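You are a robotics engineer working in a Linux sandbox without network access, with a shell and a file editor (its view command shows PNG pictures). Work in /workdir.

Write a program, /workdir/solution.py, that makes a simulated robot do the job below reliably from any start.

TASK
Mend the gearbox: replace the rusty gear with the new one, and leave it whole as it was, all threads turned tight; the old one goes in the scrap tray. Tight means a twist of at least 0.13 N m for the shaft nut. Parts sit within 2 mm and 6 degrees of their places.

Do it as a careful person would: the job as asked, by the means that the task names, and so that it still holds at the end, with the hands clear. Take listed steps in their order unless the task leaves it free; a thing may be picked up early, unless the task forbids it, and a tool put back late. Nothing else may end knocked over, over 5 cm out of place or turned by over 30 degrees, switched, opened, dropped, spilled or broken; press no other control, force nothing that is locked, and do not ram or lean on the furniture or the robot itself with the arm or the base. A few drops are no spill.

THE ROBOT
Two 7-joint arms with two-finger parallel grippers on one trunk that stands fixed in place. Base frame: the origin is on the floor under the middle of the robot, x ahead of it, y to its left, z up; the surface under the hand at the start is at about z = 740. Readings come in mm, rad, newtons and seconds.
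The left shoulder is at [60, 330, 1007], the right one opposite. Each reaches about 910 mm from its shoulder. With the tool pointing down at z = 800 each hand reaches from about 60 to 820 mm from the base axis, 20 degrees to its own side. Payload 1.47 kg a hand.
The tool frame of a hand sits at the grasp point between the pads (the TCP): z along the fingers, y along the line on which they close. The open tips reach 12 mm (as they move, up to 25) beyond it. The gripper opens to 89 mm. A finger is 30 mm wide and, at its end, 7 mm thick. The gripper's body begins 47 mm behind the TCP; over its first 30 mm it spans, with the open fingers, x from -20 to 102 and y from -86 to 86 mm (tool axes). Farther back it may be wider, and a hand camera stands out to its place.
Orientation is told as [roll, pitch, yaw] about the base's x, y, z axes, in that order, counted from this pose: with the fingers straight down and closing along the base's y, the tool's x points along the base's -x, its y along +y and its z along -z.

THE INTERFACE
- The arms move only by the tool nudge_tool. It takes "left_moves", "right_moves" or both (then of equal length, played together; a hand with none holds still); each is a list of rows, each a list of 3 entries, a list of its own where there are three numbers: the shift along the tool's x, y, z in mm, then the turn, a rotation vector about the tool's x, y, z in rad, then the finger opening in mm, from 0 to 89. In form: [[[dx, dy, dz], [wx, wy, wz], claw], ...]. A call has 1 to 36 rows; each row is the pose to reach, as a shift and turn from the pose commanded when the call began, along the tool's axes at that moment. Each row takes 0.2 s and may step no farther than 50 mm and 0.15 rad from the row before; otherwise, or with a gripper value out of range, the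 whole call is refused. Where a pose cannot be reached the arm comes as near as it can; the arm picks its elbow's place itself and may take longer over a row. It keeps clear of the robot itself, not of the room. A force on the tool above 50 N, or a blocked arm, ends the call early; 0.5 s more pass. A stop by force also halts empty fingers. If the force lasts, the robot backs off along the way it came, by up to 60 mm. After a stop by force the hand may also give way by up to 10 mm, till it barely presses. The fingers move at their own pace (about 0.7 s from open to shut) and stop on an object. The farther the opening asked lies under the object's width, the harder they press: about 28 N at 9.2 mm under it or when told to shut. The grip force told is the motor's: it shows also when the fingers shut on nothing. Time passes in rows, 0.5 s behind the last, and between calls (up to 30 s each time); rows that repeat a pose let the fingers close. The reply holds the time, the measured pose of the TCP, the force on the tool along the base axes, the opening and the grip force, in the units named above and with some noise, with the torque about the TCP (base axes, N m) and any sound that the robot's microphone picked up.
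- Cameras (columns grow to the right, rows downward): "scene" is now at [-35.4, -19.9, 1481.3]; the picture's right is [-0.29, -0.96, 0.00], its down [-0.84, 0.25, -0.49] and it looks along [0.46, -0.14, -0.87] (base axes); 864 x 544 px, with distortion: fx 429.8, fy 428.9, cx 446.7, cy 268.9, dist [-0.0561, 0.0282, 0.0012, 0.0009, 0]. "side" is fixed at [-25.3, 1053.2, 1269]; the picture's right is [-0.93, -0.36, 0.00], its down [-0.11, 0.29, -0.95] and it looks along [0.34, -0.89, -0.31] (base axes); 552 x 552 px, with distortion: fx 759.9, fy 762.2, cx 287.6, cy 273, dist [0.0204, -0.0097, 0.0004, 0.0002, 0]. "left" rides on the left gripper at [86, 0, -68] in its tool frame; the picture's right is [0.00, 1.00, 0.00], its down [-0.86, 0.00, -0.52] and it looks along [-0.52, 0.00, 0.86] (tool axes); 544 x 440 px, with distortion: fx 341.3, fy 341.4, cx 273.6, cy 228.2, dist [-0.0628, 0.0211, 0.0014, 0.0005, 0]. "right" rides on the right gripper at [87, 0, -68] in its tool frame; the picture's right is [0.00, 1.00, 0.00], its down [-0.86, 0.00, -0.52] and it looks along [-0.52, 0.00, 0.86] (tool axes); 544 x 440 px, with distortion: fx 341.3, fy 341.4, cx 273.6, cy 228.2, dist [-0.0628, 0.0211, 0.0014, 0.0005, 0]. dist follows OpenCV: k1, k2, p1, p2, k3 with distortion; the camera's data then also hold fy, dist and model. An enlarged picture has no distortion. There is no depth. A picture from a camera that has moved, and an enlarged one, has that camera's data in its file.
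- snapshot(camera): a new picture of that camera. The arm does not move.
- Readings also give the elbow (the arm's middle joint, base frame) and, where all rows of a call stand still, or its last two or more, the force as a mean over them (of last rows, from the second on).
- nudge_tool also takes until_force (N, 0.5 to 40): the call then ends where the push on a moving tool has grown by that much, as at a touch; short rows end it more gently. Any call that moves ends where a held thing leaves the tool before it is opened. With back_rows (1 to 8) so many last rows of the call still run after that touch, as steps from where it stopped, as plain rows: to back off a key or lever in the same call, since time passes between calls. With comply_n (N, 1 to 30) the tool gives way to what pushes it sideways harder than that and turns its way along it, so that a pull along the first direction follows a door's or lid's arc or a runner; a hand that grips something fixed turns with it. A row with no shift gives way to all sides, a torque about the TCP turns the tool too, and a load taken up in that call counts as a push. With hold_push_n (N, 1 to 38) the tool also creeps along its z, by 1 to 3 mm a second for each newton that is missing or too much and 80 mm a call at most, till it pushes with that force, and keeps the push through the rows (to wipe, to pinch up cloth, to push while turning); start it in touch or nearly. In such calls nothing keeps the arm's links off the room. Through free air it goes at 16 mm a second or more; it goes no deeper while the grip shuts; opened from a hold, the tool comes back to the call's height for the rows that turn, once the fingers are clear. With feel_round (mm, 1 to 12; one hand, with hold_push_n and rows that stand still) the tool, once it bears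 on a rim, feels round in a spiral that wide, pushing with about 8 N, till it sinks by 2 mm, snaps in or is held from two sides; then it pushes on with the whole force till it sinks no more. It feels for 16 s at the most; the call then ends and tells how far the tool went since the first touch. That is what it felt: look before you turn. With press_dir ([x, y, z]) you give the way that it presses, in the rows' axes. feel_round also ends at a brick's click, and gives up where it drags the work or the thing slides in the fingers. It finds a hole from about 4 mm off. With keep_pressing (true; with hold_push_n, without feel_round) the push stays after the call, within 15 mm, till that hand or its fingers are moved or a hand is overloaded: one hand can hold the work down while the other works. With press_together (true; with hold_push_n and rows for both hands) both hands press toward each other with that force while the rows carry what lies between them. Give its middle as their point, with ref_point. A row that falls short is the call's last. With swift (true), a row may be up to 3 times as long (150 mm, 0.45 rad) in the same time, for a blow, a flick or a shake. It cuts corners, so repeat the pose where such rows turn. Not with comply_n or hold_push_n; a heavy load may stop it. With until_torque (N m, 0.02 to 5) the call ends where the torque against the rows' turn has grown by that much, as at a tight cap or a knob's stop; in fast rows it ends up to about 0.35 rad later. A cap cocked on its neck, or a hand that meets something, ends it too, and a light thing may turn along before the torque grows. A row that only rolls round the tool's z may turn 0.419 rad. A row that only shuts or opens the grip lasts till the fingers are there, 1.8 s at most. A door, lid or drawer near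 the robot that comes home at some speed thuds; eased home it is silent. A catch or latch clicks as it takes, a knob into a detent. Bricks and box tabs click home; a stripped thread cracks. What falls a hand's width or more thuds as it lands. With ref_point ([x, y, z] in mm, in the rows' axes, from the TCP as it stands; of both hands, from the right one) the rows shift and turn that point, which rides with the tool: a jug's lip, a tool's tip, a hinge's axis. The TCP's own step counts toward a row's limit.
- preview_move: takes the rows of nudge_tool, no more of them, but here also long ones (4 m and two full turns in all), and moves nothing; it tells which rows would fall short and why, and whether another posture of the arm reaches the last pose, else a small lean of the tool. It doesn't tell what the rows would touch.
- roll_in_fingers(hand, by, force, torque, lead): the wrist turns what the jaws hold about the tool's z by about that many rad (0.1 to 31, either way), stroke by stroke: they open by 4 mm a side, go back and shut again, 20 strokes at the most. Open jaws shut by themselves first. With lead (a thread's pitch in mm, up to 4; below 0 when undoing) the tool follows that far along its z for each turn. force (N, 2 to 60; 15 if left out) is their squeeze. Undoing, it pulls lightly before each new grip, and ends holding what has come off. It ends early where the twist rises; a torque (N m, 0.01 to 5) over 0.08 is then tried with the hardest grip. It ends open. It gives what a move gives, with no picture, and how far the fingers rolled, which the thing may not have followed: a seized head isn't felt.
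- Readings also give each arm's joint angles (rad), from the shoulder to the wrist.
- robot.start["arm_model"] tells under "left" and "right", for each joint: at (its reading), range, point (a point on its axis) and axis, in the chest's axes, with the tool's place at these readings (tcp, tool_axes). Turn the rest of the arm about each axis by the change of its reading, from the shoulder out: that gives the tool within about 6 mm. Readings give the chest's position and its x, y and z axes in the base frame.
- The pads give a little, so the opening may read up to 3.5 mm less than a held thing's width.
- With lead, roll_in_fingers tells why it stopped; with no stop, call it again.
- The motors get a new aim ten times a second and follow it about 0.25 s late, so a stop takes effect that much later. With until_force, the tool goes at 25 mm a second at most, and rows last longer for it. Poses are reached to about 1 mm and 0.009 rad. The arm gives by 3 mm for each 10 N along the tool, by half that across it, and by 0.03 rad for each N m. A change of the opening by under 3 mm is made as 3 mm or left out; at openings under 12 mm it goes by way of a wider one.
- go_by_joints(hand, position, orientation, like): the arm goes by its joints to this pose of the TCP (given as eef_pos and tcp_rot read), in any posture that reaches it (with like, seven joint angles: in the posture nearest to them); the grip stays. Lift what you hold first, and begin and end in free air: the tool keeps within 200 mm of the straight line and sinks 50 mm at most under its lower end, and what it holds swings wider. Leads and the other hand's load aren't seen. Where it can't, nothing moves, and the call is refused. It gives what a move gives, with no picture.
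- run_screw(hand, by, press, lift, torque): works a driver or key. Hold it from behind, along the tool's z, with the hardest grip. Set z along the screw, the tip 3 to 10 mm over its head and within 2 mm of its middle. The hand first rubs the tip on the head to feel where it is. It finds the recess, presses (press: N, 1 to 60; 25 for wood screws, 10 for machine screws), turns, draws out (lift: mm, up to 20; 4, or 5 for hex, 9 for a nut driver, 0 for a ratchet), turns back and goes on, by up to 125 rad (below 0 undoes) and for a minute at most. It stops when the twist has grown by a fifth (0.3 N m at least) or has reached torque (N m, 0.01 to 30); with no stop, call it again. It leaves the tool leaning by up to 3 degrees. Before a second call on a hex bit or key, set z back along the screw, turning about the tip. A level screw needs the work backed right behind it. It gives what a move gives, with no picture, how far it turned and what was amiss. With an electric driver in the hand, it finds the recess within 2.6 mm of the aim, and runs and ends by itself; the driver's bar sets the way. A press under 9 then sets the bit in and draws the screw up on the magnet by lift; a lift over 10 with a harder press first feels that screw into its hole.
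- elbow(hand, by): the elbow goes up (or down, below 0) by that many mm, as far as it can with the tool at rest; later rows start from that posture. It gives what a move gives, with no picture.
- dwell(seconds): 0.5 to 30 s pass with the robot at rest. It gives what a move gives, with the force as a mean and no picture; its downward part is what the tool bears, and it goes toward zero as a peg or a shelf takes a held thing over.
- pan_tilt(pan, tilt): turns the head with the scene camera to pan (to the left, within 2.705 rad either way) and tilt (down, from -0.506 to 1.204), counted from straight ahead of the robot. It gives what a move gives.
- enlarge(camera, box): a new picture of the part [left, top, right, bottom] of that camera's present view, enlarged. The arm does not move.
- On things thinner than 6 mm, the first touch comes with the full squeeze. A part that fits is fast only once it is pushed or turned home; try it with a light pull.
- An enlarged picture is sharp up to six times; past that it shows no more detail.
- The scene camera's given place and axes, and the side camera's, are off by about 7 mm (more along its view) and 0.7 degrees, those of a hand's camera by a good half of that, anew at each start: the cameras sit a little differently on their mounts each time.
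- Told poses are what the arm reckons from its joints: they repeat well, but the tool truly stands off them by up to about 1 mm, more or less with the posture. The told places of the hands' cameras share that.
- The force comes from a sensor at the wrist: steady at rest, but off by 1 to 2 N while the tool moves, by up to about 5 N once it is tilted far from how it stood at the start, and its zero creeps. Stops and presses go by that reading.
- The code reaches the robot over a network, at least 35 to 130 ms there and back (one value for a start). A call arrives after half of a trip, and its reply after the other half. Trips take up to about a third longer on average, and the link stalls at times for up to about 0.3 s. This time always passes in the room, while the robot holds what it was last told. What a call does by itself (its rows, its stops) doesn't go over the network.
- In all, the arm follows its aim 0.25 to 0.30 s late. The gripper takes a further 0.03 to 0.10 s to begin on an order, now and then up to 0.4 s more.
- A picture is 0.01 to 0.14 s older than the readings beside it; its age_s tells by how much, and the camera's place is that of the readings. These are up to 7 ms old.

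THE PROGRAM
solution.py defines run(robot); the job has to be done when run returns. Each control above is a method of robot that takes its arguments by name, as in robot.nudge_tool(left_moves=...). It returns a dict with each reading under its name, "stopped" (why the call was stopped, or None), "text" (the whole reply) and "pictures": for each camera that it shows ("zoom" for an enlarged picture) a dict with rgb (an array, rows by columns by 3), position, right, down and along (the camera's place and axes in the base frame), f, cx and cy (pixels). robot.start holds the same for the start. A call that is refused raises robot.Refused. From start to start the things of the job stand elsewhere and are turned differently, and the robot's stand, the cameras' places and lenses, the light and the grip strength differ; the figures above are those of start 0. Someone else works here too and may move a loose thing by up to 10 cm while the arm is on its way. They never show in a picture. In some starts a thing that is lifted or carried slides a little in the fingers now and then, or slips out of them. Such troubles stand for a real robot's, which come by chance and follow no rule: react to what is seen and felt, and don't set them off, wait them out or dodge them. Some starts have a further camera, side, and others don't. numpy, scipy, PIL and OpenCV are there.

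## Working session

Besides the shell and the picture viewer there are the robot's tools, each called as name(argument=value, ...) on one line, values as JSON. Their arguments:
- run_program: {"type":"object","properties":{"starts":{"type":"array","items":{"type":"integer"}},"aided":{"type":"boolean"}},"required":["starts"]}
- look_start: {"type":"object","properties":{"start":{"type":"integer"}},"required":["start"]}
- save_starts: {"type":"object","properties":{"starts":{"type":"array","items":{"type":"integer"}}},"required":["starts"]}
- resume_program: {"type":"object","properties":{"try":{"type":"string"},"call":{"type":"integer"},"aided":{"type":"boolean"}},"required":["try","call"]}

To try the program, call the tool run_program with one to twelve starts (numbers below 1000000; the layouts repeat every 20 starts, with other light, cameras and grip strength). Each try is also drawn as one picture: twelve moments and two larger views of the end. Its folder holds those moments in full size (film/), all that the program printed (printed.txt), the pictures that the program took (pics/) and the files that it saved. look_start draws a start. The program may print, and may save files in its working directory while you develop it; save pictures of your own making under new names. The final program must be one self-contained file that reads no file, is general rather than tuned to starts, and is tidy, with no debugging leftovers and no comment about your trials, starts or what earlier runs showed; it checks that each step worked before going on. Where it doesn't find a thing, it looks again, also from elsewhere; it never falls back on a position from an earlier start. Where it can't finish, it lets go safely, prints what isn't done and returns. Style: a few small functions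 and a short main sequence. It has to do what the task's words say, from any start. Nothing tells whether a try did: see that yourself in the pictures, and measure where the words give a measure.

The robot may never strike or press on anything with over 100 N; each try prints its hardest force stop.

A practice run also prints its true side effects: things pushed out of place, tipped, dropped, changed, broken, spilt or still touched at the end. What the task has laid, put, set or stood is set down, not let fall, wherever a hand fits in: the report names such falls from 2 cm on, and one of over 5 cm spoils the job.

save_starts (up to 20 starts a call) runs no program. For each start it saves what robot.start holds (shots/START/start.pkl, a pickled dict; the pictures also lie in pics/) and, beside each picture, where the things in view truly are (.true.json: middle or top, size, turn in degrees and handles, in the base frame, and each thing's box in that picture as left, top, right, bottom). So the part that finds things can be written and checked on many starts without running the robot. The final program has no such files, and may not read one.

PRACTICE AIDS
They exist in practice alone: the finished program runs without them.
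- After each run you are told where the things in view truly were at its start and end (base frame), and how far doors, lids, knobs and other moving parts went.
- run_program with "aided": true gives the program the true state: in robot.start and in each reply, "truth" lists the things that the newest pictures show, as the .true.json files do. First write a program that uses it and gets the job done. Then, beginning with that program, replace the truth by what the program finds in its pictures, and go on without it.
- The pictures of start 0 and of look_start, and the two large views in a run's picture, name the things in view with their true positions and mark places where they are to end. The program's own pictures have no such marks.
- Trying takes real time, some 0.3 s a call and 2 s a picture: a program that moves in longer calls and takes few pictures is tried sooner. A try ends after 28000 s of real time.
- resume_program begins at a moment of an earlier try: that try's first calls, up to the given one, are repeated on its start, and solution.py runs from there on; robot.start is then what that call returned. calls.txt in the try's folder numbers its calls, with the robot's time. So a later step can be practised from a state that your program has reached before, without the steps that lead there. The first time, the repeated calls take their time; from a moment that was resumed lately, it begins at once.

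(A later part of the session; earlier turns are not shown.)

```bash
cd /workdir && ./lg 015_start35 | sed -n 189,255p | cut -c1-220; echo ======; ./lg 015_start33 | sed -n 349,400p | cut -c1-220
```

```text
      TRUE yellow-ringed gear [388.0, -324.0, 755.0] -95.0 23
MISHAP the yellow-ringed gear has left the fingers
  #123 nudge r 2  t212.6 p[391.5,-283.4,919.1] r[0.002,0.002,-1.567] F[-0.1,0.1,-0.1] T[-0.02,-0.01,-0.01] o53.6 j7 -1.583 
  #124 nudge r 1  t213.4 p[391.8,-283.4,919.4] r[0.002,0.0,-1.567] F[-0.1,0.2,0.1] T[-0.03,-0.02,-0.01] o53.6 j7 -1.583 
  #125 nudge r 2  t214.4 p[392.3,-333.4,877.7] r[0.0,0.004,-1.569] F[-0.1,0.1,0.6] T[-0.01,-0.03,0.0] o66.5 j7 -1.689 
  #126 dwell 
  #127 enlarge right
look yellow-ringed gear [ 375.837 -281.594  750.464] -83.1 10.1 0.08 [0.09 0.42]
  #128 nudge r 5  t217.2 p[392.3,-242.2,980.2] r[-0.002,0.0,-1.569] F[-0.4,0.3,0.1] T[-0.05,-0.06,-0.01] o88.3 j7 -1.496 
  #129 dwell 
  #130 snapshot right
guess yellow-ringed gear 4 []
  #131 nudge r 2  t219.6 p[415.7,-208.8,969.8] r[-0.004,0.0,-1.569] F[-0.2,0.4,0.6] T[-0.06,-0.05,0.01] o88.3 j7 -1.401 
  #132 dwell 
  #133 enlarge right
guess yellow-ringed gear 4 [(array([ 415., -230.,  799.]), 0, 0.46)]
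  #134 nudge r 4  t222.6 p[414.4,-304.7,895.1] r[-0.004,0.003,-1.569] F[-0.3,0.3,0.3] T[-0.07,-0.04,-0.01] o67.6 j7 -1.609 
  #135 dwell 
  #136 enlarge right
look yellow-ringed gear [ 414.976 -229.965  799.479] 2.0 0.6 0.51 [-0.1  -0.13]
  #137 nudge r 5  t225.6 p[414.8,-229.4,831.1] r[0.002,-0.002,-1.538] F[-0.5,0.4,0.4] T[-0.07,-0.08,0.0] o64.4 j7 -1.395 
  #138 nudge r 4 {'force': 6.0} t227.0 p[415.3,-229.9,816.3] r[0.002,-0.002,-1.538] F[-0.4,0.3,0.2] T[-0.04,-0.06,0.0] o64.4 j7 -1.368 
  #139 nudge r 1  t228.0 p[415.1,-229.9,816.3] r[-0.002,-0.002,-1.538] F[-2.5,1.4,1.1] T[-0.02,0.06,-0.01] o48.1 j7 -1.37 
MISHAP the fingers did not close on the yellow-ringed gear
  #140 nudge r 2  t229.2 p[415.6,-229.7,842.4] r[0.003,-0.002,-1.536] F[-0.2,0.1,0.9] T[-0.02,-0.01,0.0] o60.5 j7 -1.412 
  #141 nudge r 3  t230.4 p[415.1,-230.1,895.1] r[0.003,-0.002,-1.536] F[-0.1,0.2,0.6] T[-0.03,-0.01,0.0] o60.5 j7 -1.459 
  #142 nudge r 3  t231.6 p[414.9,-305.4,894.9] r[0.002,0.0,-1.569] F[-0.3,0.2,0.3] T[-0.03,-0.05,0.01] o66.5 j7 -1.609 
  #143 dwell 
  #144 enlarge right
look yellow-ringed gear [ 415.292 -230.035  799.502] -87.4 0.4 0.51 [-0.11 -0.13]
  #145 nudge r 6  t234.7 p[416.6,-229.3,832.1] r[-0.004,0.0,-1.074] F[-0.2,-0.1,0.9] T[0.02,-0.04,0.0] o66.5 j7 -1.84 
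  #146 nudge r 4 {'force': 6.0} t236.1 p[414.9,-230.3,816.1] r[-0.003,0.0,-1.077] F[-0.1,0.2,0.5] T[-0.02,-0.01,-0.01] o66.5 j7 -1.82 
  #147 nudge r 1  t237.8 p[415.6,-230.9,816.9] r[-0.007,0.0,-1.077] F[-1.5,-2.1,0.7] T[-0.08,0.01,0.0] o48.1 j7 -1.819 
MISHAP the fingers did not close on the yellow-ringed gear
  #148 nudge r 2  t239.0 p[415.1,-229.8,841.8] r[0.0,-0.002,-1.077] F[-0.5,0.3,0.1] T[-0.05,-0.06,0.01] o60.5 j7 -1.852 
  #149 nudge r 3  t240.2 p[415.2,-230.0,895.9] r[0.0,-0.002,-1.077] F[0.0,-0.4,0.5] T[0.05,0.0,-0.01] o60.5 j7 -1.904 
  #150 nudge r 4  t241.6 p[415.2,-305.2,895.4] r[0.0,0.004,-1.571] F[-0.3,0.1,0.2] T[-0.04,-0.04,0.01] o66.5 j7 -1.616 
  #151 dwell 
  #152 enlarge right
look yellow-ringed gear [ 415.301 -229.6    799.705] -87.7 1.1 0.51 [-0.1  -0.13]
  #153 nudge r 5  t244.6 p[415.3,-228.9,831.5] r[0.0,-0.002,-1.984] F[-0.3,0.0,0.3] T[0.0,-0.04,0.01] o66.5 j7 -0.956 
  #154 nudge r 4 {'force': 6.0} t246.0 p[415.2,-229.8,817.0] r[0.0,-0.002,-1.983] F[-0.3,0.4,0.5] T[-0.06,-0.05,0.0] o66.5 j7 -0.93 
  #155 nudge r 1  t247.5 p[415.1,-229.9,816.8] r[-0.005,-0.002,-1.983] F[-2.5,1.0,1.2] T[0.03,0.03,-0.01] o47.6 j7 -0.932 
MISHAP the fingers did not close on the yellow-ringed gear
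  #156 nudge r 2  t248.7 p[415.8,-229.8,841.4] r[0.005,0.0,-1.982] F[-0.1,0.0,0.3] T[-0.01,0.0,0.0] o59.1 j7 -0.97 
  #157 nudge r 3  t249.9 p[415.5,-230.2,895.0] r[0.005,0.0,-1.982] F[-0.1,0.1,0.4] T[-0.02,-0.03,0.0] o59.1 j7 -1.038 
  #158 nudge r 3  t251.1 p[415.8,-304.9,895.5] r[0.004,0.004,-1.573] F[-0.3,0.3,0.7] T[-0.06,-0.06,0.0] o67.2 j7 -1.618 
  #159 dwell 
  #160 enlarge right
look yellow-ringed gear [ 415.22  -230.07   799.294] -75.1 0.9 0.51 [-0.1  -0.13]
plan 0.8 back 0.0 yaw 66 tilt 0 dip 0 [  0.      0.    -16.842]
  #161 nudge r 27  t258.4 p[414.6,-230.0,830.5] r[0.003,0.005,1.155] F[-0.4,0.2,0.4] T[-0.02,-0.07,0.01] o64.4 j7 1.868 
  #162 nudge r 4 {'force': 6.0} t259.9 p[414.9,-230.1,815.6] r[0.001,0.004,1.157] F[-0.3,0.2,0.4] T[-0.03,-0.04,-0.01] o64.4 j7 1.885 
  #163 nudge r 1  t261.6 p[414.8,-230.3,815.6] r[0.0,0.004,1.155] F[-0.5,0.0,0.4] T[-0.02,-0.09,-0.01] o47.6 j7 1.885 
MISHAP the fingers did not close on the yellow-ringed gear
  #164 nudge r 2  t262.9 p[415.0,-229.9,840.6] r[0.0,0.004,1.157] F[0.1,0.0,0.0] T[0.01,0.01,0.0] o59.1 j7 1.859 
  #165 nudge r 3  t264.3 p[415.1,-230.2,895.2] r[0.0,0.004,1.155] F[0.1,-0.2,0.1] T[0.02,0.03,-0.01] o59.1 j7 1.833 
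  #166 nudge r 25  t269.9 p[415.0,-305.2,894.6] r[-0.005,-0.004,-1.565] F[0.1,-0.4,0.6] T[0.04,0.0,0.0] o67.2 j7 -1.613 
  #167 dwell 
  #168 enlarge right
look yellow-ringed gear [ 414.897 -229.806  799.611] -86.2 0.7 0.51 [-0.1  -0.13]
plan 0.8 back 0.0 yaw 120 tilt 0 dip 0 [  0.      0.    -16.842]
  #169 nudge r 21  t276.0 p[415.9,-229.3,832.2] r[0.004,0.004,2.084] F[-0.4,0.4,0.3] T[-0.04,-0.07,0.01] o64.4 j7 1.133 
  #170 nudge r 4 {'force': 6.0} t277.4 p[414.9,-229.6,816.7] r[0.004,0.004,2.086] F[-0.2,-0.3,0.4] T[0.02,-0.04,0.01] o64.4 j7 1.19 
  #171 nudge r 1  t278.6 p[414.9,-229.6,816.8] r[0.004,0.004,2.086] F[-0.3,0.1,0.4] T[-0.03,-0.09,0.0] o48.1 j7 1.19 
MISHAP the fingers did not close on the yellow-ringed gear
  #172 nudge r 2  t279.7 p[415.1,-230.4,841.6] r[0.0,0.005,2.086] F[0.0,-0.1,0.2] T[0.01,-0.02,0.01] o60.5 j7 1.098 
======
      TRUE yellow-ringed gear [391.0, 101.0, 756.0] 49.0 25
MISHAP the yellow-ringed gear has left the fingers
  #225 nudge l 2  t358.0 p[397.0,36.6,921.1] r[0.003,0.0,-1.807] F[0.0,0.1,-0.2] T[0.01,-0.01,-0.01] o52.3 j7 2.035 
  #226 nudge l 1  t358.8 p[397.0,36.4,921.0] r[0.002,0.002,-1.807] F[0.0,0.0,0.0] T[0.01,0.0,-0.01] o52.3 j7 2.037 
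  #227 nudge l 21  t363.6 p[396.6,86.9,895.9] r[-0.003,0.002,1.57] F[-0.5,-0.1,-0.2] T[0.02,-0.08,0.0] o66.3 j7 -0.995 
  #228 dwell 
  #229 enlarge left
look yellow-ringed gear [402.201  32.011 745.544] 85.3 4.4 0.15 [-0.09 -0.07]
  #230 nudge l 4  t366.3 p[396.5,-4.3,980.2] r[-0.003,0.002,1.569] F[-0.2,-0.6,0.1] T[0.09,-0.04,0.0] o88.5 j7 -0.785 
  #231 dwell 
  #232 snapshot left
guess yellow-ringed gear 4 [(array([290.,  55., 761.]), 9, 0.47)]
  #233 nudge l 6  t369.6 p[290.1,105.3,847.9] r[-0.003,-0.007,1.571] F[-0.4,-0.4,-0.1] T[0.04,-0.09,0.0] o66.3 j7 -0.998 
  #234 dwell 
  #235 enlarge left
look yellow-ringed gear [285.356  58.296 757.369] 12.2 17.3 0.33 [-0.1  -0.09]
  #236 nudge l 7  t372.8 p[415.0,-11.2,970.2] r[0.003,-0.003,1.562] F[-0.6,-0.1,-0.3] T[0.02,-0.1,-0.02] o88.5 j7 -0.77 
  #237 dwell 
  #238 enlarge left
guess yellow-ringed gear 4 [(array([416., -30., 800.]), 1, 0.5)]
  #239 nudge l 3  t375.8 p[416.0,44.1,896.1] r[0.002,-0.002,1.562] F[0.0,0.0,-0.1] T[0.0,0.01,-0.01] o66.3 j7 -0.874 
  #240 dwell 
  #241 enlarge left
look yellow-ringed gear [415.714 -31.165 800.225] 17.8 5.9 0.52 [-0.1 -0.1]
  #242 nudge l 24  t382.7 p[414.3,-34.4,832.3] r[0.024,0.098,-1.703] F[-0.3,-0.2,-0.4] T[0.04,-0.05,0.0] o66.3 j7 2.468 
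  #243 nudge l 4 {'force': 6.0} t384.1 p[415.7,-32.3,816.8] r[0.024,0.098,-1.703] F[-0.6,-0.1,0.0] T[0.03,-0.09,-0.01] o66.3 j7 2.477 
  #244 nudge l 1  t386.0 p[415.2,-32.6,816.9] r[0.021,0.098,-1.703] F[-1.0,-0.1,0.2] T[0.01,-0.06,-0.01] o47.6 j7 2.477 
MISHAP the fingers did not close on the yellow-ringed gear
  #245 nudge l 2  t387.2 p[413.7,-34.5,841.9] r[0.021,0.098,-1.703] F[-0.4,0.1,-0.1] T[0.0,-0.07,-0.01] o59.3 j7 2.457 
  #246 nudge l 3  t388.4 p[414.0,-34.9,895.7] r[0.021,0.098,-1.703] F[-0.3,-0.1,-0.6] T[0.03,-0.05,0.0] o59.3 j7 2.41 
  #247 nudge l 22  t393.4 p[415.7,43.3,896.2] r[-0.004,0.003,1.569] F[-0.2,-0.1,0.0] T[0.01,-0.04,0.0] o67.1 j7 -0.869 
  #248 dwell 
  #249 enlarge left
look yellow-ringed gear [415.733 -31.106 800.324] 92.5 7.5 0.52 [-0.11 -0.1 ]
plan 0.4 back 0.0 yaw -75 tilt 7 dip 0 [ -0.     -0.    -16.842]
  #250 nudge l 27  t400.8 p[414.7,-35.1,831.1] r[0.052,0.117,-1.302] F[-0.6,0.1,-0.2] T[0.0,-0.08,-0.01] o64.0 j7 2.862 
  #251 nudge l 4 {'force': 6.0} t402.2 p[415.4,-33.6,817.2] r[0.052,0.117,-1.3] F[-0.3,0.0,-0.2] T[0.01,-0.05,-0.01] o64.0 j7 2.871 
  #252 nudge l 1  t403.9 p[415.1,-33.6,817.2] r[0.049,0.119,-1.302] F[-0.4,-0.3,0.2] T[0.01,0.01,0.01] o46.8 j7 2.869 
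MISHAP the fingers did not close on the yellow-ringed gear
  #253 nudge l 2  t405.1 p[414.6,-36.0,841.5] r[0.054,0.115,-1.3] F[-0.2,0.5,-0.1] T[-0.07,-0.04,-0.01] o59.3 j7 2.855 
  #254 nudge l 3  t406.3 p[415.2,-36.0,895.9] r[0.054,0.115,-1.3] F[-0.5,0.0,-0.6] T[0.02,-0.09,-0.02] o59.3 j7 2.813 
  #255 nudge l 25  t411.9 p[415.9,43.7,895.5] r[0.0,0.0,1.562] F[-0.3,-0.1,-0.4] T[0.02,-0.06,0.0] o67.1 j7 -0.874 
  #256 dwell 
  #257 enlarge left
look yellow-ringed gear [415.692 -30.997 800.433] 79.2 7.9 0.51 [-0.11 -0.1 ]
plan 1.1 back 0.0 yaw 105 tilt 8 dip 0 [  0.      0.    -16.842]
  #258 nudge l 5  t414.8 p[414.7,-36.2,831.9] r[-0.044,-0.134,1.834] F[-0.6,-0.3,-0.1] T[0.04,-0.11,-0.02] o64.0 j7 -0.204 
  #259 nudge l 4 {'force': 6.0} t416.2 p[415.2,-33.6,817.4] r[-0.044,-0.131,1.834] F[0.3,0.1,0.0] T[-0.02,0.04,0.0] o64.0 j7 -0.194 
  #260 nudge l 1  t417.7 p[415.2,-33.9,816.9] r[-0.042,-0.132,1.834] F[-0.3,0.0,-0.1] T[0.0,-0.01,-0.01] o46.4 j7 -0.194 
MISHAP the fingers did not close on the yellow-ringed gear
  #261 nudge l 2  t418.9 p[415.6,-36.7,842.4] r[-0.044,-0.131,1.834] F[-0.3,-0.5,-0.4] T[0.09,-0.06,-0.01] o58.1 j7 -0.216 
  #262 nudge l 3  t420.1 p[415.4,-36.2,895.9] r[-0.042,-0.131,1.834] F[-0.3,0.2,-0.4] T[-0.01,-0.05,-0.02] o58.1 j7 -0.271 
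```

```bash
cd /workdir && ./lg 015_start30 | sed -n 367,415p | cut -c1-200 | grep -v dwell; echo ======; ./lg 015_start29 | sed -n 439,482p | cut -c1-240| grep -v dwell
```

```text
      TRUE blue-ringed gear [283.0, -115.0, 756.0] -86.0 29
MISHAP the blue-ringed gear has left the fingers
  #241 nudge r 2  t374.4 p[298.5,-114.8,910.9] r[0.002,-0.002,-1.586] F[-0.4,-0.6,0.1] T[0.09,-0.05,0.01] o47.2 j7 -0.428 
  #242 nudge r 1  t375.3 p[298.4,-114.7,910.7] r[0.0,-0.004,-1.586] F[-0.5,-0.2,0.1] T[0.03,-0.07,0.01] o47.2 j7 -0.428 
  #243 nudge r 2  t376.4 p[297.6,-164.9,874.3] r[-0.002,-0.002,-1.567] F[-0.2,-0.2,0.1] T[0.02,-0.04,0.01] o62.4 j7 -0.497 
  #245 enlarge right
look blue-ringed gear [ 282.698 -118.076  743.467] -79.1 12.9 0.28 [-0.07 -0.1 ]
  #246 nudge r 5  t379.5 p[297.5,-74.0,980.3] r[0.0,-0.003,-1.569] F[0.2,-0.1,0.1] T[0.03,0.03,0.0] o88.8 j7 -0.428 
  #248 snapshot right
guess blue-ringed gear 4 [(array([281., -45., 747.]), 2, 0.52)]
  #249 nudge r 4  t382.4 p[280.9,-95.5,870.5] r[-0.002,0.001,-1.569] F[-0.3,-0.2,0.4] T[0.05,-0.05,0.01] o62.1 j7 -0.41 
  #251 enlarge right
look blue-ringed gear [281.309 -45.928 746.752] 12.4 0.2 0.52 [-0.05 -0.12]
plan 8.8 back 8.8 yaw -88 tilt 0 dip 0 [  0.      0.    -26.439]
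  #252 nudge r 4  t385.5 p[282.0,-45.8,788.2] r[0.002,0.002,-1.545] F[0.0,-0.1,-0.4] T[0.02,-0.01,0.01] o58.9 j7 -0.695 
  #253 nudge r 4 {'force': 6.0} t386.9 p[282.0,-46.6,772.7] r[0.002,0.002,-1.545] F[-0.2,0.5,0.1] T[-0.07,-0.02,0.01] o58.9 j7 -0.813 
  #254 nudge r 1  t388.7 p[284.5,-45.1,777.1] r[-0.002,0.002,-1.546] F[2.4,-0.1,9.7] T[-0.04,0.2,0.03] o38.3 j7 -0.803 
      TRUE red-ringed gear [276.0, -45.0, 747.0] 166.0 4
MISHAP the fingers did not close on the blue-ringed gear
  #255 nudge r 2  t390.4 p[281.6,-45.7,798.4] r[0.007,0.0,-1.546] F[0.0,-0.5,0.0] T[0.07,0.0,0.0] o50.0 j7 -0.611 
      TRUE red-ringed gear [275.0, -46.0, 746.0] 166.0 0
  #256 nudge r 4  t391.9 p[282.6,-46.3,858.7] r[0.005,0.0,-1.546] F[-0.1,-0.2,-0.2] T[0.03,-0.01,0.01] o50.0 j7 -0.429 
  #257 nudge r 2  t393.1 p[282.0,-95.8,870.6] r[-0.002,0.002,-1.567] F[0.5,-0.1,0.1] T[0.01,0.07,0.01] o62.1 j7 -0.394 
  #259 enlarge right
look blue-ringed gear [274.704 -45.223 747.06 ] -85.4 0.2 0.52 [-0.06 -0.12]
plan 8.5 back 8.5 yaw -85 tilt 0 dip 0 [  0.      0.    -26.131]
  #260 nudge r 4  t396.0 p[275.5,-45.7,788.3] r[0.0,0.0,-1.494] F[-0.1,0.1,0.1] T[-0.01,-0.02,0.01] o59.1 j7 -0.705 
  #261 nudge r 4 {'force': 6.0} t397.4 p[275.9,-45.5,772.7] r[0.002,0.003,-1.494] F[-0.2,0.0,0.1] T[0.01,-0.04,0.02] o59.1 j7 -0.85 
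  #262 nudge r 1  t399.2 p[278.2,-44.0,777.1] r[0.0,0.005,-1.497] F[3.3,0.1,10.2] T[-0.07,0.23,0.03] o38.1 j7 -0.831 
      TRUE red-ringed gear [270.0, -45.0, 747.0] 169.0 4
MISHAP the fingers did not close on the blue-ringed gear
  #263 nudge r 2  t400.9 p[274.6,-45.9,797.4] r[0.009,0.0,-1.494] F[-0.2,-0.1,-0.2] T[0.01,-0.03,0.02] o50.5 j7 -0.611 
      TRUE red-ringed gear [269.0, -45.0, 746.0] 169.0 0
  #264 nudge r 3  t402.9 p[274.6,-44.7,853.0] r[0.007,0.0,-1.496] F[-0.2,-0.5,-0.1] T[0.07,-0.04,0.01] o50.5 j7 -0.426 
  #265 nudge r 2  t404.1 p[274.5,-95.1,863.7] r[0.005,0.003,-1.569] F[-0.9,-0.3,0.0] T[0.02,-0.13,0.01] o62.4 j7 -0.342 
  #267 enlarge right
look blue-ringed gear [268.836 -44.653 746.569] -82.7 0.1 0.52 [-0.05 -0.12]
plan 9.0 back 9.0 yaw -83 tilt 0 dip 0 [  0.      0.    -26.622]
  #268 nudge r 4  t406.9 p[269.4,-44.8,788.1] r[0.0,-0.003,-1.447] F[-0.2,-0.1,-0.2] T[0.02,-0.02,0.01] o59.1 j7 -0.709 
  #269 nudge r 4 {'force': 6.0} t408.3 p[269.1,-44.9,772.9] r[0.002,0.0,-1.447] F[-0.2,-0.4,0.3] T[0.06,-0.05,0.01] o59.1 j7 -0.88 
  #270 nudge r 1  t409.8 p[269.7,-42.8,776.5] r[0.0,0.004,-1.445] F[-0.7,0.6,9.8] T[-0.09,0.07,0.0] o35.1 j7 -0.866 
      TRUE red-ringed gear [270.0, -43.0, 746.0] 173.0 0
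MISHAP the fingers did not close on the blue-ringed gear
  #271 nudge r 2  t411.6 p[269.0,-44.5,798.1] r[0.001,0.002,-1.447] F[-0.4,-0.3,-0.1] T[0.04,-0.07,0.01] o47.2 j7 -0.604 
======
      TRUE blue-ringed gear [341.0, -162.0, 764.0] 67.0 90
MISHAP the blue-ringed gear has left the fingers
  #292 nudge r 2  t473.7 p[354.8,-91.3,913.1] r[0.004,0.002,-1.567] F[0.2,-0.1,-0.4] T[0.02,0.02,0.0] o47.6 j7 -1.428 
      TRUE blue-ringed gear [332.0, -184.0, 764.0] 67.0 90
  #293 nudge r 1  t474.5 p[354.5,-92.0,912.9] r[0.002,0.0,-1.569] F[-0.1,-0.1,-0.4] T[0.03,-0.02,0.0] o47.6 j7 -1.428 
  #294 nudge r 2  t475.6 p[354.6,-142.2,868.2] r[0.0,0.002,-1.569] F[-0.1,-0.2,-0.3] T[0.03,-0.02,0.01] o62.4 j7 -1.559 
  #296 enlarge right
look blue-ringed gear [ 373.448 -103.404  747.403] -85.9 1.9 0.07 [-0.22  0.14]
  #297 nudge r 5  t478.4 p[355.5,-52.9,980.3] r[0.002,0.0,-1.569] F[-0.1,-0.4,-0.3] T[0.07,-0.02,0.01] o88.8 j7 -1.328 
  #299 snapshot right
guess blue-ringed gear 4 [(array([292., -24., 746.]), 1, 0.52)]
  #300 nudge r 5  t481.4 p[292.0,-73.9,837.0] r[0.002,0.0,-1.569] F[0.0,-0.1,0.0] T[0.03,0.0,0.01] o62.0 j7 -1.395 
  #302 enlarge right
look blue-ringed gear [292.827 -23.924 746.166] 8.0 0.2 0.52 [-0.03 -0.06]
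plan 9.7 back 9.7 yaw -93 tilt 0 dip 0 [  0.    0.  -27.3]
  #303 nudge r 3  t483.9 p[293.0,-23.9,788.1] r[-0.005,-0.003,-1.618] F[0.2,-0.4,-0.4] T[0.05,0.02,0.01] o58.8 j7 -1.312 
  #304 nudge r 4 {'force': 6.0} t485.2 p[292.9,-24.2,772.8] r[-0.002,-0.002,-1.618] F[-0.2,-0.1,-0.5] T[0.01,-0.03,0.01] o58.8 j7 -1.337 
  #305 nudge r 1  t486.4 p[293.4,-23.5,776.1] r[-0.002,0.0,-1.618] F[-0.2,-0.5,8.0] T[-0.06,0.01,0.02] o34.4 j7 -1.333 
MISHAP the fingers did not close on the blue-ringed gear
  #306 nudge r 2  t488.0 p[292.7,-23.8,798.2] r[0.0,0.0,-1.618] F[0.0,-0.3,-0.5] T[0.06,-0.01,0.02] o46.4 j7 -1.293 
  #307 nudge r 2  t488.9 p[292.2,-24.0,834.7] r[-0.002,0.0,-1.618] F[0.0,-0.2,-0.3] T[0.04,0.0,0.01] o46.4 j7 -1.246 
  #308 nudge r 2  t489.9 p[292.8,-73.9,837.4] r[0.0,0.004,-1.567] F[0.1,-0.4,-0.4] T[0.05,0.01,0.0] o61.6 j7 -1.391 
  #310 enlarge right
look blue-ringed gear [292.557 -23.92  746.232] -89.2 0.4 0.52 [-0.03 -0.06]
plan 9.8 back 9.6 yaw -60 tilt 0 dip 0 [  0.      0.    -27.234]
  #311 nudge r 5  t492.9 p[292.0,-23.8,788.5] r[-0.007,-0.002,-1.05] F[0.0,0.0,-0.3] T[0.01,0.0,0.01] o61.6 j7 -1.772 
  #312 nudge r 4 {'force': 6.0} t494.3 p[292.7,-23.8,773.0] r[-0.007,-0.002,-1.052] F[-0.1,-0.2,-0.1] T[0.04,-0.03,0.01] o61.6 j7 -1.799 
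  #313 nudge r 1  t495.2 p[293.2,-23.2,775.1] r[-0.003,0.0,-1.052] F[-0.8,-0.6,1.1] T[0.1,-0.04,0.02] o44.4 j7 -1.796 row 1  force on the tool passed its limit at 50 N (the reading stops so far: 1, the hardest at 50 N
MISHAP row 1  force on the tool passed its limit at 50 N (the readings are from after the stop)
  #314 nudge r 2  t496.4 p[293.2,-23.6,800.4] r[-0.002,0.0,-1.052] F[-0.6,-0.3,0.1] T[0.04,-0.09,0.01] o56.4 j7 -1.745  stops so far: 1, the hardest at 50 N
  #315 nudge r 2  t497.3 p[293.1,-23.0,835.0] r[-0.002,0.0,-1.052] F[0.1,-0.4,-0.2] T[0.06,0.01,0.02] o56.4 j7 -1.702  stops so far: 1, the hardest at 50 N
  #316 nudge r 4  t498.7 p[292.4,-73.6,837.2] r[0.004,0.004,-1.569] F[0.0,-0.3,0.1] T[0.04,0.0,0.01] o61.6 j7 -1.375  stops so far: 1, the hardest at 50 N
  #318 enlarge right
look blue-ringed gear [292.465 -23.671 746.111] -81.5 0.2 0.52 [-0.03 -0.05]
plan 9.9 back 9.7 yaw -125 tilt 0 dip 0 [  0.      0.    -27.355]
  #319 nudge r 6  t501.7 p[293.0,-23.9,788.5] r[0.002,-0.006,-2.183] F[-0.3,0.3,-0.2] T[-0.03,-0.06,0.02] o61.6 j7 -0.794  stops so far: 1, the hardest at 50 N
  #320 nudge r 4 {'force': 6.0} t503.0 p[293.3,-24.0,774.0] r[0.002,-0.004,-2.182] F[-0.3,-0.3,-0.1] T[0.04,-0.05,0.01] o61.6 j7 -0.817  stops so far: 1, the hardest at 50 N
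  #321 nudge r 1  t504.1 p[293.5,-23.8,775.9] r[0.0,-0.002,-2.182] F[-1.3,-1.3,5.5] T[0.05,0.01,0.02] o35.6 j7 -0.817  stops so far: 1, the hardest at 50 N
MISHAP the fingers did not close on the blue-ringed gear
```

```bash
cd /workdir && cat t7.py dev.py ed.py montage.py; ls runs/015_start30 runs/015_start30/pics | head -30
```

```text
import re,sys,glob,dev,numpy as np
from core import *
np.set_printoptions(precision=2, suppress=True)
def zooms(run):
    files=iter(sorted(glob.glob(f'runs/{run}/pics/*_zoom.png'))); last={}; out=[]
    lines=open(f'runs/{run}/log.txt').read().split('\n')
    for i,l in enumerate(lines):
        m=re.match(r'  #(\d+) (nudge|go_by) (\w) .*? p(\[.*?\]) r(\[.*?\])',l)
        if m: last[m[3]]=Pose(np.array(eval(m[4])),Rotation.from_euler('xyz',eval(m[5])).as_matrix())
        m=re.match(r'  #(\d+) enlarge (left|right|scene)',l)
        if m: out.append((int(m[1]),m[2],next(files),last.get(m[2][0]),lines[i+1]))
    return out
if __name__=='__main__':
  for n,c,f,h,l in zooms(sys.argv[1]):
    if c!='scene' and n<200:
        p=dev.load(f); print(n,f[-12:-9],l[:9],h.rot.T@(p['position']-h.pos),(h.rot.T@p['along']*1000).round(),p.get('age_s'))
import json,glob,pickle
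def start(s): return pickle.load(open(f'/workdir/shots/{s}/start.pkl','rb'))
def true0(s):
    T={}
    for f in glob.glob(f'/workdir/shots/{s}/pics/*.true.json'):
        for t in json.load(open(f))['things']:
            if 'centre' in t: T[t['name']]=t
    return T
import numpy as np, cv2
def load(path):
    path=str(path).replace('.png','')
    d=json.load(open(path+'.json'))
    d={k:(np.array(v,float) if isinstance(v,list) else v) for k,v in d.items()}
    d['rgb']=cv2.imread(path+'.png')[:,:,::-1].copy()
    return d
def draw(S,pic,part,pose,im=None,col=(0,0,255)):
    im=pic['rgb'][:,:,::-1].copy() if im is None else im
    for u,v in S.project(pic,part.edges(pose)[0]):
        cv2.circle(im,(int(round(u*16)),int(round(v*16))),14,col,-1,cv2.LINE_AA,4)
    return im
import os; os.chdir('/workdir')
def sub(path, old, new):
    path=[f for f in os.listdir('src') if f.startswith(path)][0]; path='src/'+path
    s=open(path).read()
    assert s.count(old)==1, (path, old, s.count(old))
    open(path,'w').write(s.replace(old,new))
def fn(path, name, new, indent=''):
    """replace a def"""
    import re
    path='src/'+[f for f in os.listdir('src') if f.startswith(path)][0]
    s=open(path).read()
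    m=re.search(r'^%sdef %s\(.*?(?=\n+^%s)'%(indent,name,r'\S' if not indent else r' {0,4}\S'), s+'\nX', re.S|re.M)
    assert m, name
    open(path,'w').write(s[:m.start()]+new.strip('\n')+s[m.end():])
import sys,cv2,numpy as np,os
def montage(out,files,cols=3,scale=1.0):
    ims=[cv2.imread(f) if isinstance(f,str) else f for f in files]
    h=max(i.shape[0] for i in ims); w=max(i.shape[1] for i in ims)
    rows=(len(ims)+cols-1)//cols
    M=np.zeros((rows*h,cols*w,3),np.uint8)
    for k,(i,f) in enumerate(zip(ims,files)):
        i=i.copy()
        if isinstance(f,str): cv2.putText(i,os.path.basename(f)[:-4],(5,16),0,0.5,(0,255,255),1)
        M[k//cols*h:k//cols*h+i.shape[0],k%cols*w:k%cols*w+i.shape[1]]=i
    if scale!=1: M=cv2.resize(M,None,fx=scale,fy=scale,interpolation=cv2.INTER_AREA)
    cv2.imwrite(out,M)
if __name__=="__main__":
    montage(sys.argv[1],sys.argv[4:],int(sys.argv[2]),float(sys.argv[3]))
runs/015_start30:
calls.txt
film
film.png
log.txt
pics
printed.txt
solution.py

runs/015_start30/pics:
000_left.json
000_left.png
000_right.json
000_right.png
000_scene.json
000_scene.png
000_side.json
000_side.png
004_scene.json
004_scene.png
005_scene.json
005_scene.png
006_scene.json
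006_scene.png
007_zoom.json
007_zoom.png
010_zoom.json
010_zoom.png
014_zoom.json
014_zoom.png
```

```bash
cd /workdir && ./lg 015_start25 | sed -n 441,495p | cut -c1-200 | grep -v "dwell\|enlarge"; echo ======; ./lg 015_start22 | sed -n 188,232p | cut -c1-200| grep -v "dwell\|enlarge"
```

```text
      TRUE bridge plate [375.0, 41.0, 744.0] -87.0 0
MISHAP the bridge plate has left the fingers
  #283 nudge l 2  t435.8 p[377.3,46.3,920.2] r[-0.005,0.0,1.576] F[0.2,0.4,-0.9] T[-0.06,0.02,0.0] o26.0 j7 -1.18 
  #284 nudge l 1  t436.6 p[377.1,46.1,920.0] r[-0.003,0.0,1.576] F[-0.1,0.4,-0.6] T[-0.06,-0.02,0.0] o26.0 j7 -1.18 
  #285 nudge l 2  t437.6 p[376.5,95.4,894.3] r[-0.002,0.002,1.576] F[0.0,0.5,-0.3] T[-0.06,0.0,0.0] o40.0 j7 -1.307 
look bridge plate [373.515  40.464 744.635] -86.9 1.4 0.98 [-0.1  -0.01]
plan 13.1 back 10.6 yaw 93 tilt 15 dip 15 [ -0.     -0.    -32.179]
  #288 nudge l 6  t441.3 p[374.0,29.6,786.4] r[0.007,-0.267,1.62] F[0.1,0.1,-0.2] T[0.0,0.0,0.0] o36.8 j7 -1.059 
  #289 nudge l 3 {'force': 6.0} t442.7 p[373.4,30.8,780.9] r[0.002,-0.264,1.62] F[-0.9,1.1,1.9] T[-0.05,0.0,0.01] o36.8 j7 -1.061 row 3  force
  #290 nudge l 1  t443.7 p[374.2,31.0,780.9] r[0.002,-0.264,1.62] F[0.4,0.3,-0.7] T[-0.02,0.05,0.02] o14.0 j7 -1.063 
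MISHAP the fingers did not close on the bridge plate
  #291 nudge l 2  t444.9 p[374.3,24.5,805.2] r[0.002,-0.262,1.62] F[0.4,-0.1,-0.4] T[0.03,0.05,0.02] o26.0 j7 -1.03 
  #292 nudge l 5  t446.7 p[374.0,24.6,889.0] r[0.002,-0.264,1.62] F[0.0,0.3,-0.6] T[-0.02,-0.01,0.0] o26.0 j7 -0.969 
  #293 nudge l 3  t448.0 p[373.6,91.5,894.3] r[0.002,0.0,1.572] F[-0.4,0.9,-1.0] T[-0.1,-0.07,0.0] o40.0 j7 -1.243 
look bridge plate [373.555  40.311 745.029] -86.9 1.6 0.99 [-0.1  -0.01]
plan 15.7 back 10.2 yaw 93 tilt 15 dip 15 [ -0.      0.    -31.761]
  #296 nudge l 6  t451.8 p[374.6,30.0,786.2] r[0.004,-0.261,1.628] F[-0.1,0.0,-0.2] T[0.01,-0.03,-0.01] o36.8 j7 -0.99 
  #297 nudge l 3 {'force': 6.0} t453.2 p[374.5,30.5,781.1] r[0.002,-0.261,1.627] F[0.0,0.0,0.1] T[0.01,-0.01,0.0] o36.8 j7 -0.993 row 3  force
  #298 nudge l 1  t454.2 p[374.4,31.5,780.6] r[0.004,-0.261,1.627] F[0.1,0.3,-0.4] T[-0.02,0.01,0.01] o13.6 j7 -0.993 
MISHAP the fingers did not close on the bridge plate
  #299 nudge l 2  t455.4 p[374.6,24.8,805.3] r[0.002,-0.26,1.628] F[0.3,0.2,0.1] T[-0.03,0.04,0.02] o25.6 j7 -0.958 
  #300 nudge l 5  t457.0 p[374.4,24.7,889.6] r[0.002,-0.26,1.627] F[-0.2,0.1,-0.3] T[0.02,-0.04,0.0] o25.6 j7 -0.867 
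  #301 nudge l 3  t458.2 p[373.1,91.0,894.9] r[-0.007,0.0,1.567] F[0.4,0.1,0.0] T[0.0,0.05,0.0] o39.6 j7 -1.197 
look bridge plate [373.503  40.49  744.783] -86.9 1.5 0.97 [-0.1   0.01]
plan 16.6 back 13.1 yaw -87 tilt 15 dip 15 [  0.     -0.    -34.686]
  #304 nudge l 27  t466.1 p[373.7,29.1,788.3] r[-0.002,0.262,-1.522] F[-0.2,-0.2,-0.2] T[0.03,-0.04,-0.01] o36.8 j7 1.77 
  #305 nudge l 3 {'force': 6.0} t467.3 p[374.9,30.7,780.3] r[0.003,0.256,-1.522] F[-0.4,-0.2,4.6] T[-0.05,-0.11,-0.03] o36.8 j7 1.761 
  #306 nudge l 1  t468.3 p[373.7,31.7,778.1] r[-0.002,0.26,-1.522] F[0.2,0.1,-0.8] T[0.03,0.03,0.02] o14.0 j7 1.754 
MISHAP the fingers did not close on the bridge plate
  #307 nudge l 2  t469.5 p[373.6,25.2,802.3] r[0.0,0.258,-1.524] F[0.0,0.1,-0.1] T[-0.01,0.0,0.0] o26.0 j7 1.775 
  #308 nudge l 5  t471.1 p[374.2,25.0,889.8] r[0.0,0.258,-1.524] F[-0.2,0.4,0.0] T[-0.05,-0.04,0.0] o26.0 j7 1.792 
  #309 nudge l 24  t476.5 p[373.7,90.3,894.5] r[-0.003,0.0,1.567] F[0.4,0.0,-0.7] T[-0.01,0.05,0.0] o40.0 j7 -1.185 
look bridge plate [373.43   40.386 744.894] -87.0 1.7 0.99 [-0.11  0.  ]
plan 18.9 back 10.4 yaw 93 tilt 15 dip 15 [ -0.      0.    -31.912]
  #312 nudge l 6  t480.0 p[373.7,28.6,786.0] r[0.003,-0.256,1.623] F[0.4,0.4,-0.5] T[-0.03,0.05,0.01] o36.8 j7 -0.087 
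  #313 nudge l 3 {'force': 6.0} t481.3 p[373.7,30.6,781.6] r[0.003,-0.256,1.622] F[-0.4,0.3,0.8] T[-0.01,0.02,0.01] o36.8 j7 -0.082 row 3  force
MISHAP the fingers met something on the way to the bridge plate
  #314 nudge l 2  t482.6 p[373.9,24.1,805.3] r[0.003,-0.256,1.622] F[0.3,0.2,-0.2] T[-0.01,0.04,0.02] o48.8 j7 -0.105 
  #315 nudge l 5  t484.2 p[374.3,23.3,888.8] r[0.003,-0.256,1.622] F[0.1,0.1,-0.2] T[0.0,0.01,0.01] o48.8 j7 -0.216 
  #316 nudge l 3  t485.6 p[373.9,89.8,894.7] r[0.004,-0.002,1.573] F[0.1,0.1,-0.5] T[-0.01,0.0,0.01] o40.0 j7 -0.38 
look bridge plate [373.796  40.718 745.254] -86.9 1.5 0.98 [-0.11 -0.01]
plan 19.2 back 12.7 yaw -87 tilt 15 dip 15 [  0.     -0.    -34.287]
  #319 nudge l 27  t494.2 p[373.2,28.1,789.0] r[0.002,0.266,-1.517] F[-0.1,0.1,0.2] T[-0.02,-0.03,0.0] o36.8 j7 2.121 
  #320 nudge l 3 {'force': 6.0} t495.4 p[374.6,30.6,780.7] r[0.007,0.264,-1.515] F[-0.2,0.3,4.5] T[-0.02,-0.1,0.01] o36.8 j7 2.112 
  #321 nudge l 1  t496.4 p[376.9,31.0,781.6] r[0.01,0.257,-1.51] F[3.9,0.6,6.2] T[0.0,-0.15,0.05] o14.8 j7 2.108 
======
      TRUE bridge plate [448.0, -64.0, 744.0] -99.0 180
MISHAP the bridge plate has left the fingers
  #124 nudge r 2  t229.9 p[535.3,-71.9,919.5] r[0.0,0.003,-1.601] F[0.1,-0.1,0.3] T[-0.01,0.01,-0.01] o26.0 j7 -0.977 
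  #125 nudge r 1  t230.8 p[534.9,-71.5,919.6] r[-0.002,0.002,-1.599] F[0.2,0.3,-0.2] T[-0.04,0.02,0.0] o26.0 j7 -0.976 
  #126 nudge r 2  t231.9 p[533.4,-121.1,894.6] r[-0.002,0.002,-1.581] F[0.0,-0.1,-0.4] T[0.02,0.01,0.0] o40.0 j7 -1.089 
look bridge plate [518.059 -60.834 733.837] -90.2 4.4 0.43 [-0.09 -0.03]
  #129 nudge r 4  t235.2 p[534.5,-30.9,979.4] r[0.0,0.002,-1.578] F[-0.4,-0.2,0.2] T[0.01,-0.06,0.0] o88.4 j7 -0.93 
  #131 snapshot right
guess bridge plate 66 [(array([446., -62., 747.]), 1, 0.98)]
  #132 nudge r 5  t238.9 p[445.8,-112.5,873.7] r[0.0,0.002,-1.578] F[-0.5,0.2,-0.5] T[-0.03,-0.06,0.0] o40.4 j7 -1.038 
look bridge plate [447.113 -63.875 744.455] 80.6 0.5 1.0 [-0.19 -0.05]
plan 9.7 back 9.7 yaw -99 tilt 0 dip 0 [  0.      0.    -31.283]
  #135 nudge r 4  t242.1 p[447.4,-63.2,787.3] r[0.0,0.0,-1.73] F[0.0,-0.1,0.0] T[0.02,-0.01,-0.01] o37.2 j7 -0.688 
  #136 nudge r 3 {'force': 6.0} t243.4 p[446.7,-63.0,775.8] r[0.0,0.002,-1.728] F[0.1,0.3,-0.1] T[-0.04,0.0,0.0] o37.2 j7 -0.675 
  #137 nudge r 1  t244.7 p[446.8,-63.1,776.1] r[0.002,0.002,-1.731] F[0.1,0.2,0.1] T[-0.03,0.02,0.0] o14.4 j7 -0.672 
MISHAP the fingers did not close on the bridge plate
  #138 nudge r 2  t245.9 p[447.2,-63.6,801.2] r[0.002,0.002,-1.731] F[0.1,0.0,0.0] T[0.01,0.01,-0.01] o26.4 j7 -0.7 
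  #139 nudge r 5  t247.6 p[446.7,-64.0,884.1] r[0.002,0.002,-1.731] F[0.3,0.1,-0.1] T[-0.02,0.04,-0.01] o26.4 j7 -0.771 
  #140 nudge r 2  t248.7 p[446.9,-114.3,873.5] r[0.001,0.004,-1.576] F[0.1,0.2,-0.2] T[-0.05,0.02,0.0] o40.4 j7 -1.047 
look bridge plate [447.379 -63.778 744.581] -99.4 0.4 1.0 [-0.18 -0.05]
plan 10.5 back 9.6 yaw 81 tilt 0 dip 0 [  0.      0.    -31.157]
  #143 nudge r 25  t256.0 p[447.3,-63.5,787.4] r[0.001,0.0,1.408] F[0.3,0.5,-0.2] T[-0.07,0.04,-0.01] o37.2 j7 2.416 
  #144 nudge r 3 {'force': 6.0} t257.4 p[447.6,-63.9,776.4] r[0.0,-0.002,1.41] F[0.0,0.1,-0.1] T[-0.02,-0.01,0.0] o37.2 j7 2.421 
  #145 nudge r 1  t258.4 p[447.6,-63.9,776.4] r[0.0,-0.002,1.41] F[0.2,0.2,0.1] T[-0.03,0.02,0.0] o14.4 j7 2.421 
MISHAP the fingers did not close on the bridge plate
  #146 nudge r 2  t259.7 p[446.8,-64.3,801.0] r[-0.002,-0.002,1.41] F[0.0,-0.1,-0.3] T[0.01,0.01,0.0] o26.4 j7 2.403 
  #147 nudge r 5  t261.4 p[447.3,-63.9,884.0] r[-0.002,-0.002,1.41] F[0.0,0.2,-0.1] T[-0.03,0.0,-0.01] o26.4 j7 2.358 
  #148 nudge r 23  t266.6 p[447.3,-113.9,873.4] r[-0.002,0.0,-1.571] F[0.1,0.1,-0.2] T[-0.02,-0.01,-0.01] o40.4 j7 -1.051 
look bridge plate [447.223 -63.547 744.513] -99.4 0.6 1.0 [-0.18 -0.05]
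plan 12.3 back 9.3 yaw -99 tilt 30 dip 30 [ -0.      0.    -30.805]
  #151 nudge r 8  t270.6 p[443.5,-83.7,781.1] r[-0.002,0.523,-1.731] F[0.7,-1.3,0.2] T[0.16,0.08,0.07] o37.2 j7 -2.025 
  #152 nudge r 3 {'force': 6.0} t272.1 p[444.6,-78.3,771.5] r[0.0,0.523,-1.733] F[0.4,-1.5,0.3] T[0.17,0.05,0.04] o37.2 j7 -2.053 
  #153 nudge r 1  t273.1 p[444.7,-78.5,771.6] r[0.0,0.523,-1.733] F[0.5,-1.6,0.4] T[0.2,0.05,0.04] o26.0 j7 -2.054 
  #154 snapshot scene
spot bridge plate [420.895  44.08  739.741]
  #155 nudge r 9  t275.9 p[420.3,29.2,783.3] r[-0.002,0.524,-1.579] F[0.4,-1.4,-0.2] T[0.15,0.04,0.02] o26.0 j7 -1.799 
```

```bash
cd /workdir && ./lg 015_start38 | sed -n 327,420p | cut -c1-170 | grep -v "dwell\|enlarge\|snapshot" | awk '!/nudge/ || /force/ || /nudge r 1 /|| /nudge r 1[0-9] /'; echo ======; ./lg 015_start22 | sed -n 476,635p | cut -c1-200| grep -v "dwell\|enlarge\|nudge"
```

```text
      TRUE rusty gear [403.0, 40.0, 775.0] -90.0 28
MISHAP the rusty gear has left the fingers
look rusty gear [399.851  43.984 753.365] -82.7 2.8 0.15 [0.24 0.21]
guess rusty gear 4 []
guess rusty gear 4 []
guess rusty gear 75 [(array([403.,  39., 777.]), 27, 0.57)]
look rusty gear [403.036  39.242 777.171] 8.2 27.7 0.57 [0.24 0.2 ]
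plan 2.6 back 0.0 yaw -90 tilt 17 dip 45 [ -0.    0.  -21.5]
  #234 nudge l 4 {'force': 6.0} t434.3 p[403.4,32.7,800.0] r[0.002,0.302,-1.573] F[-0.1,1.1,3.4] T[-0.04,-0.1,0.02] o54.0 j7 2.773 
MISHAP the rusty gear has left the fingers
look rusty gear [398.308  43.602 750.313] -79.6 8.6 0.19 [0.24 0.21]
guess rusty gear 4 []
guess rusty gear 4 []
guess rusty gear 75 []
guess rusty gear 4 []
guess rusty gear 4 [(array([404.,  48., 788.]), 13, 0.44)]
look rusty gear [401.254  40.076 778.374] 5.0 27.6 0.37 [0.24 0.21]
guess rusty gear 75 [(array([402.,  40., 776.]), 34, 0.5)]
look rusty gear [402.194  40.501 776.876] 8.3 27.6 0.7 [0.25 0.21]
plan 2.6 back 0.0 yaw -90 tilt 17 dip 45 [  0.    0.  -21.5]
  #261 nudge l 4 {'force': 6.0} t478.5 p[402.4,33.8,798.7] r[0.012,0.302,-1.557] F[-1.6,-0.2,4.1] T[-0.07,-0.01,-0.02] o54.4 j7 1.918 
      TRUE rusty gear [401.0, 40.0, 775.0] -91.0 28
MISHAP the rusty gear has left the fingers
look rusty gear [403.478  41.868 760.023] -86.6 10.1 0.23 [0.24 0.21]
guess rusty gear 4 []
guess rusty gear 4 []
guess rusty gear 75 [(array([401.,  40., 777.]), 27, 0.53)]
look rusty gear [401.612  39.516 776.46 ] 7.6 27.2 0.57 [0.24 0.21]
plan 2.6 back 0.0 yaw -90 tilt 18 dip 45 [ -0.    0.  -21.5]
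  #279 nudge l 4 {'force': 6.0} t510.6 p[402.0,32.1,798.8] r[0.011,0.307,-1.576] F[-0.7,-0.2,3.8] T[-0.11,-0.1,-0.04] o54.0 j7 1.909 
      TRUE rusty gear [402.0, 40.0, 775.0] -96.0 28
MISHAP the rusty gear has left the fingers
======
STEP fit the blue-ringed gear
look blue-ringed gear [ 397.755 -211.688  746.793] -4.2 0.8 1.0 [-0.14 -0.14]
      TRUE rusty gear [482.0, -336.0, 750.0] -152.0 0
      TRUE new gear [565.0, -81.0, 787.0] -90.0 0
      TRUE blue-ringed gear [565.0, -81.0, 877.0] -6.0 180
hold blue-ringed gear [  0.088   0.31  -11.595] [-0.201 -0.227 -0.989] [-1.   0.3 -3.1] 0.84
      TRUE blue-ringed gear [565.0, -81.0, 842.0] -3.0 180
      TRUE blue-ringed gear [565.0, -80.0, 800.0] -4.0 180
gap [ 0.437  0.332 -0.436]
look blue-ringed gear [565.366 -80.895 799.655] -61.8 6.0 0.85 [-0.14 -0.14]
seated blue-ringed gear [-0.7    0.483  0.378] 6.0 14.2
MISHAP the blue-ringed gear does not sit in its place
look blue-ringed gear [565.468 -80.869 799.583] -75.5 3.9 0.86 [-0.14 -0.14]
      TRUE blue-ringed gear [565.0, -80.0, 878.0] -3.0 180
      TRUE blue-ringed gear [564.0, -81.0, 877.0] -18.0 176
hold blue-ringed gear [ -0.051   0.361 -11.734] [ 0.09   0.202 -0.784] [-1.4  4.  -0.4] 0.86
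      TRUE blue-ringed gear [564.0, -81.0, 842.0] -18.0 179
      TRUE blue-ringed gear [565.0, -81.0, 800.0] -18.0 179
gap [ 0.337  0.152 -0.05 ]
look blue-ringed gear [565.449 -81.366 799.798] -76.0 5.8 0.88 [-0.14 -0.14]
seated blue-ringed gear [-0.211  0.681  0.524] 5.8 -0.0
MISHAP the blue-ringed gear does not sit in its place
look blue-ringed gear [565.32  -81.251 799.636] -75.8 5.5 0.85 [-0.14 -0.14]
      TRUE blue-ringed gear [565.0, -81.0, 877.0] -18.0 180
      TRUE blue-ringed gear [564.0, -80.0, 876.0] -17.0 175
hold blue-ringed gear [  0.324   0.287 -12.112] [ 0.47   0.121 -0.681] [-0.5  5.7  0.2] 0.86
      TRUE blue-ringed gear [565.0, -81.0, 842.0] -18.0 180
      TRUE blue-ringed gear [565.0, -81.0, 800.0] -18.0 180
gap [ 0.214  0.317 -0.163]
look blue-ringed gear [564.899 -81.174 799.81 ] -76.1 6.2 0.83 [-0.14 -0.14]
seated blue-ringed gear [-0.452  0.077  0.53 ] 6.2 -0.2
MISHAP the blue-ringed gear does not sit in its place
look blue-ringed gear [565.074 -81.118 799.846] -76.0 6.6 0.87 [-0.14 -0.14]
      TRUE blue-ringed gear [565.0, -81.0, 877.0] -18.0 179
      TRUE blue-ringed gear [565.0, -81.0, 877.0] -18.0 173
hold blue-ringed gear [  0.737   0.298 -11.749] [ 0.683  0.294 -0.776] [-1.   6.9  0.3] 0.87
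  #393 snapshot scene
spot blue-ringed gear [ 396.895 -207.92   739.741]
      TRUE blue-ringed gear [397.0, -208.0, 759.0] -18.0 179
      TRUE blue-ringed gear [397.0, -208.0, 747.0] -18.0 179
MISHAP the blue-ringed gear had shifted in the fingers
look blue-ringed gear [ 396.803 -207.289  746.591] -89.2 0.6 1.0 [-0.14 -0.14]
      TRUE blue-ringed gear [565.0, -80.0, 878.0] -18.0 179
hold blue-ringed gear [  0.191   0.316 -11.601] [ 0.438  0.017 -0.493] [-0.9  0.2  0.1] 0.82
      TRUE blue-ringed gear [565.0, -81.0, 843.0] -18.0 179
      TRUE blue-ringed gear [565.0, -81.0, 800.0] -17.0 180
gap [ 0.632  0.128 -0.442]
look blue-ringed gear [565.313 -80.859 799.926] -75.6 7.0 0.86 [-0.13 -0.14]
seated blue-ringed gear [-0.843  0.428  0.637] 7.0 0.3
MISHAP the blue-ringed gear does not sit in its place
look blue-ringed gear [565.228 -80.991 799.564] -75.5 5.6 0.86 [-0.14 -0.14]
      TRUE blue-ringed gear [566.0, -81.0, 878.0] -17.0 180
      TRUE blue-ringed gear [565.0, -81.0, 877.0] -18.0 175
hold blue-ringed gear [  0.375   0.308 -11.985] [ 0.385  0.182 -0.569] [-0.8  5.8  0.3] 0.86
      TRUE blue-ringed gear [565.0, -81.0, 842.0] -18.0 180
      TRUE blue-ringed gear [565.0, -80.0, 800.0] -18.0 180
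gap [ 0.117  0.582 -0.433]
look blue-ringed gear [565.21  -80.574 799.929] -89.8 2.8 0.86 [-0.14 -0.13]
seated blue-ringed gear [-0.616  0.265  0.68 ] 0.0 0.6
```

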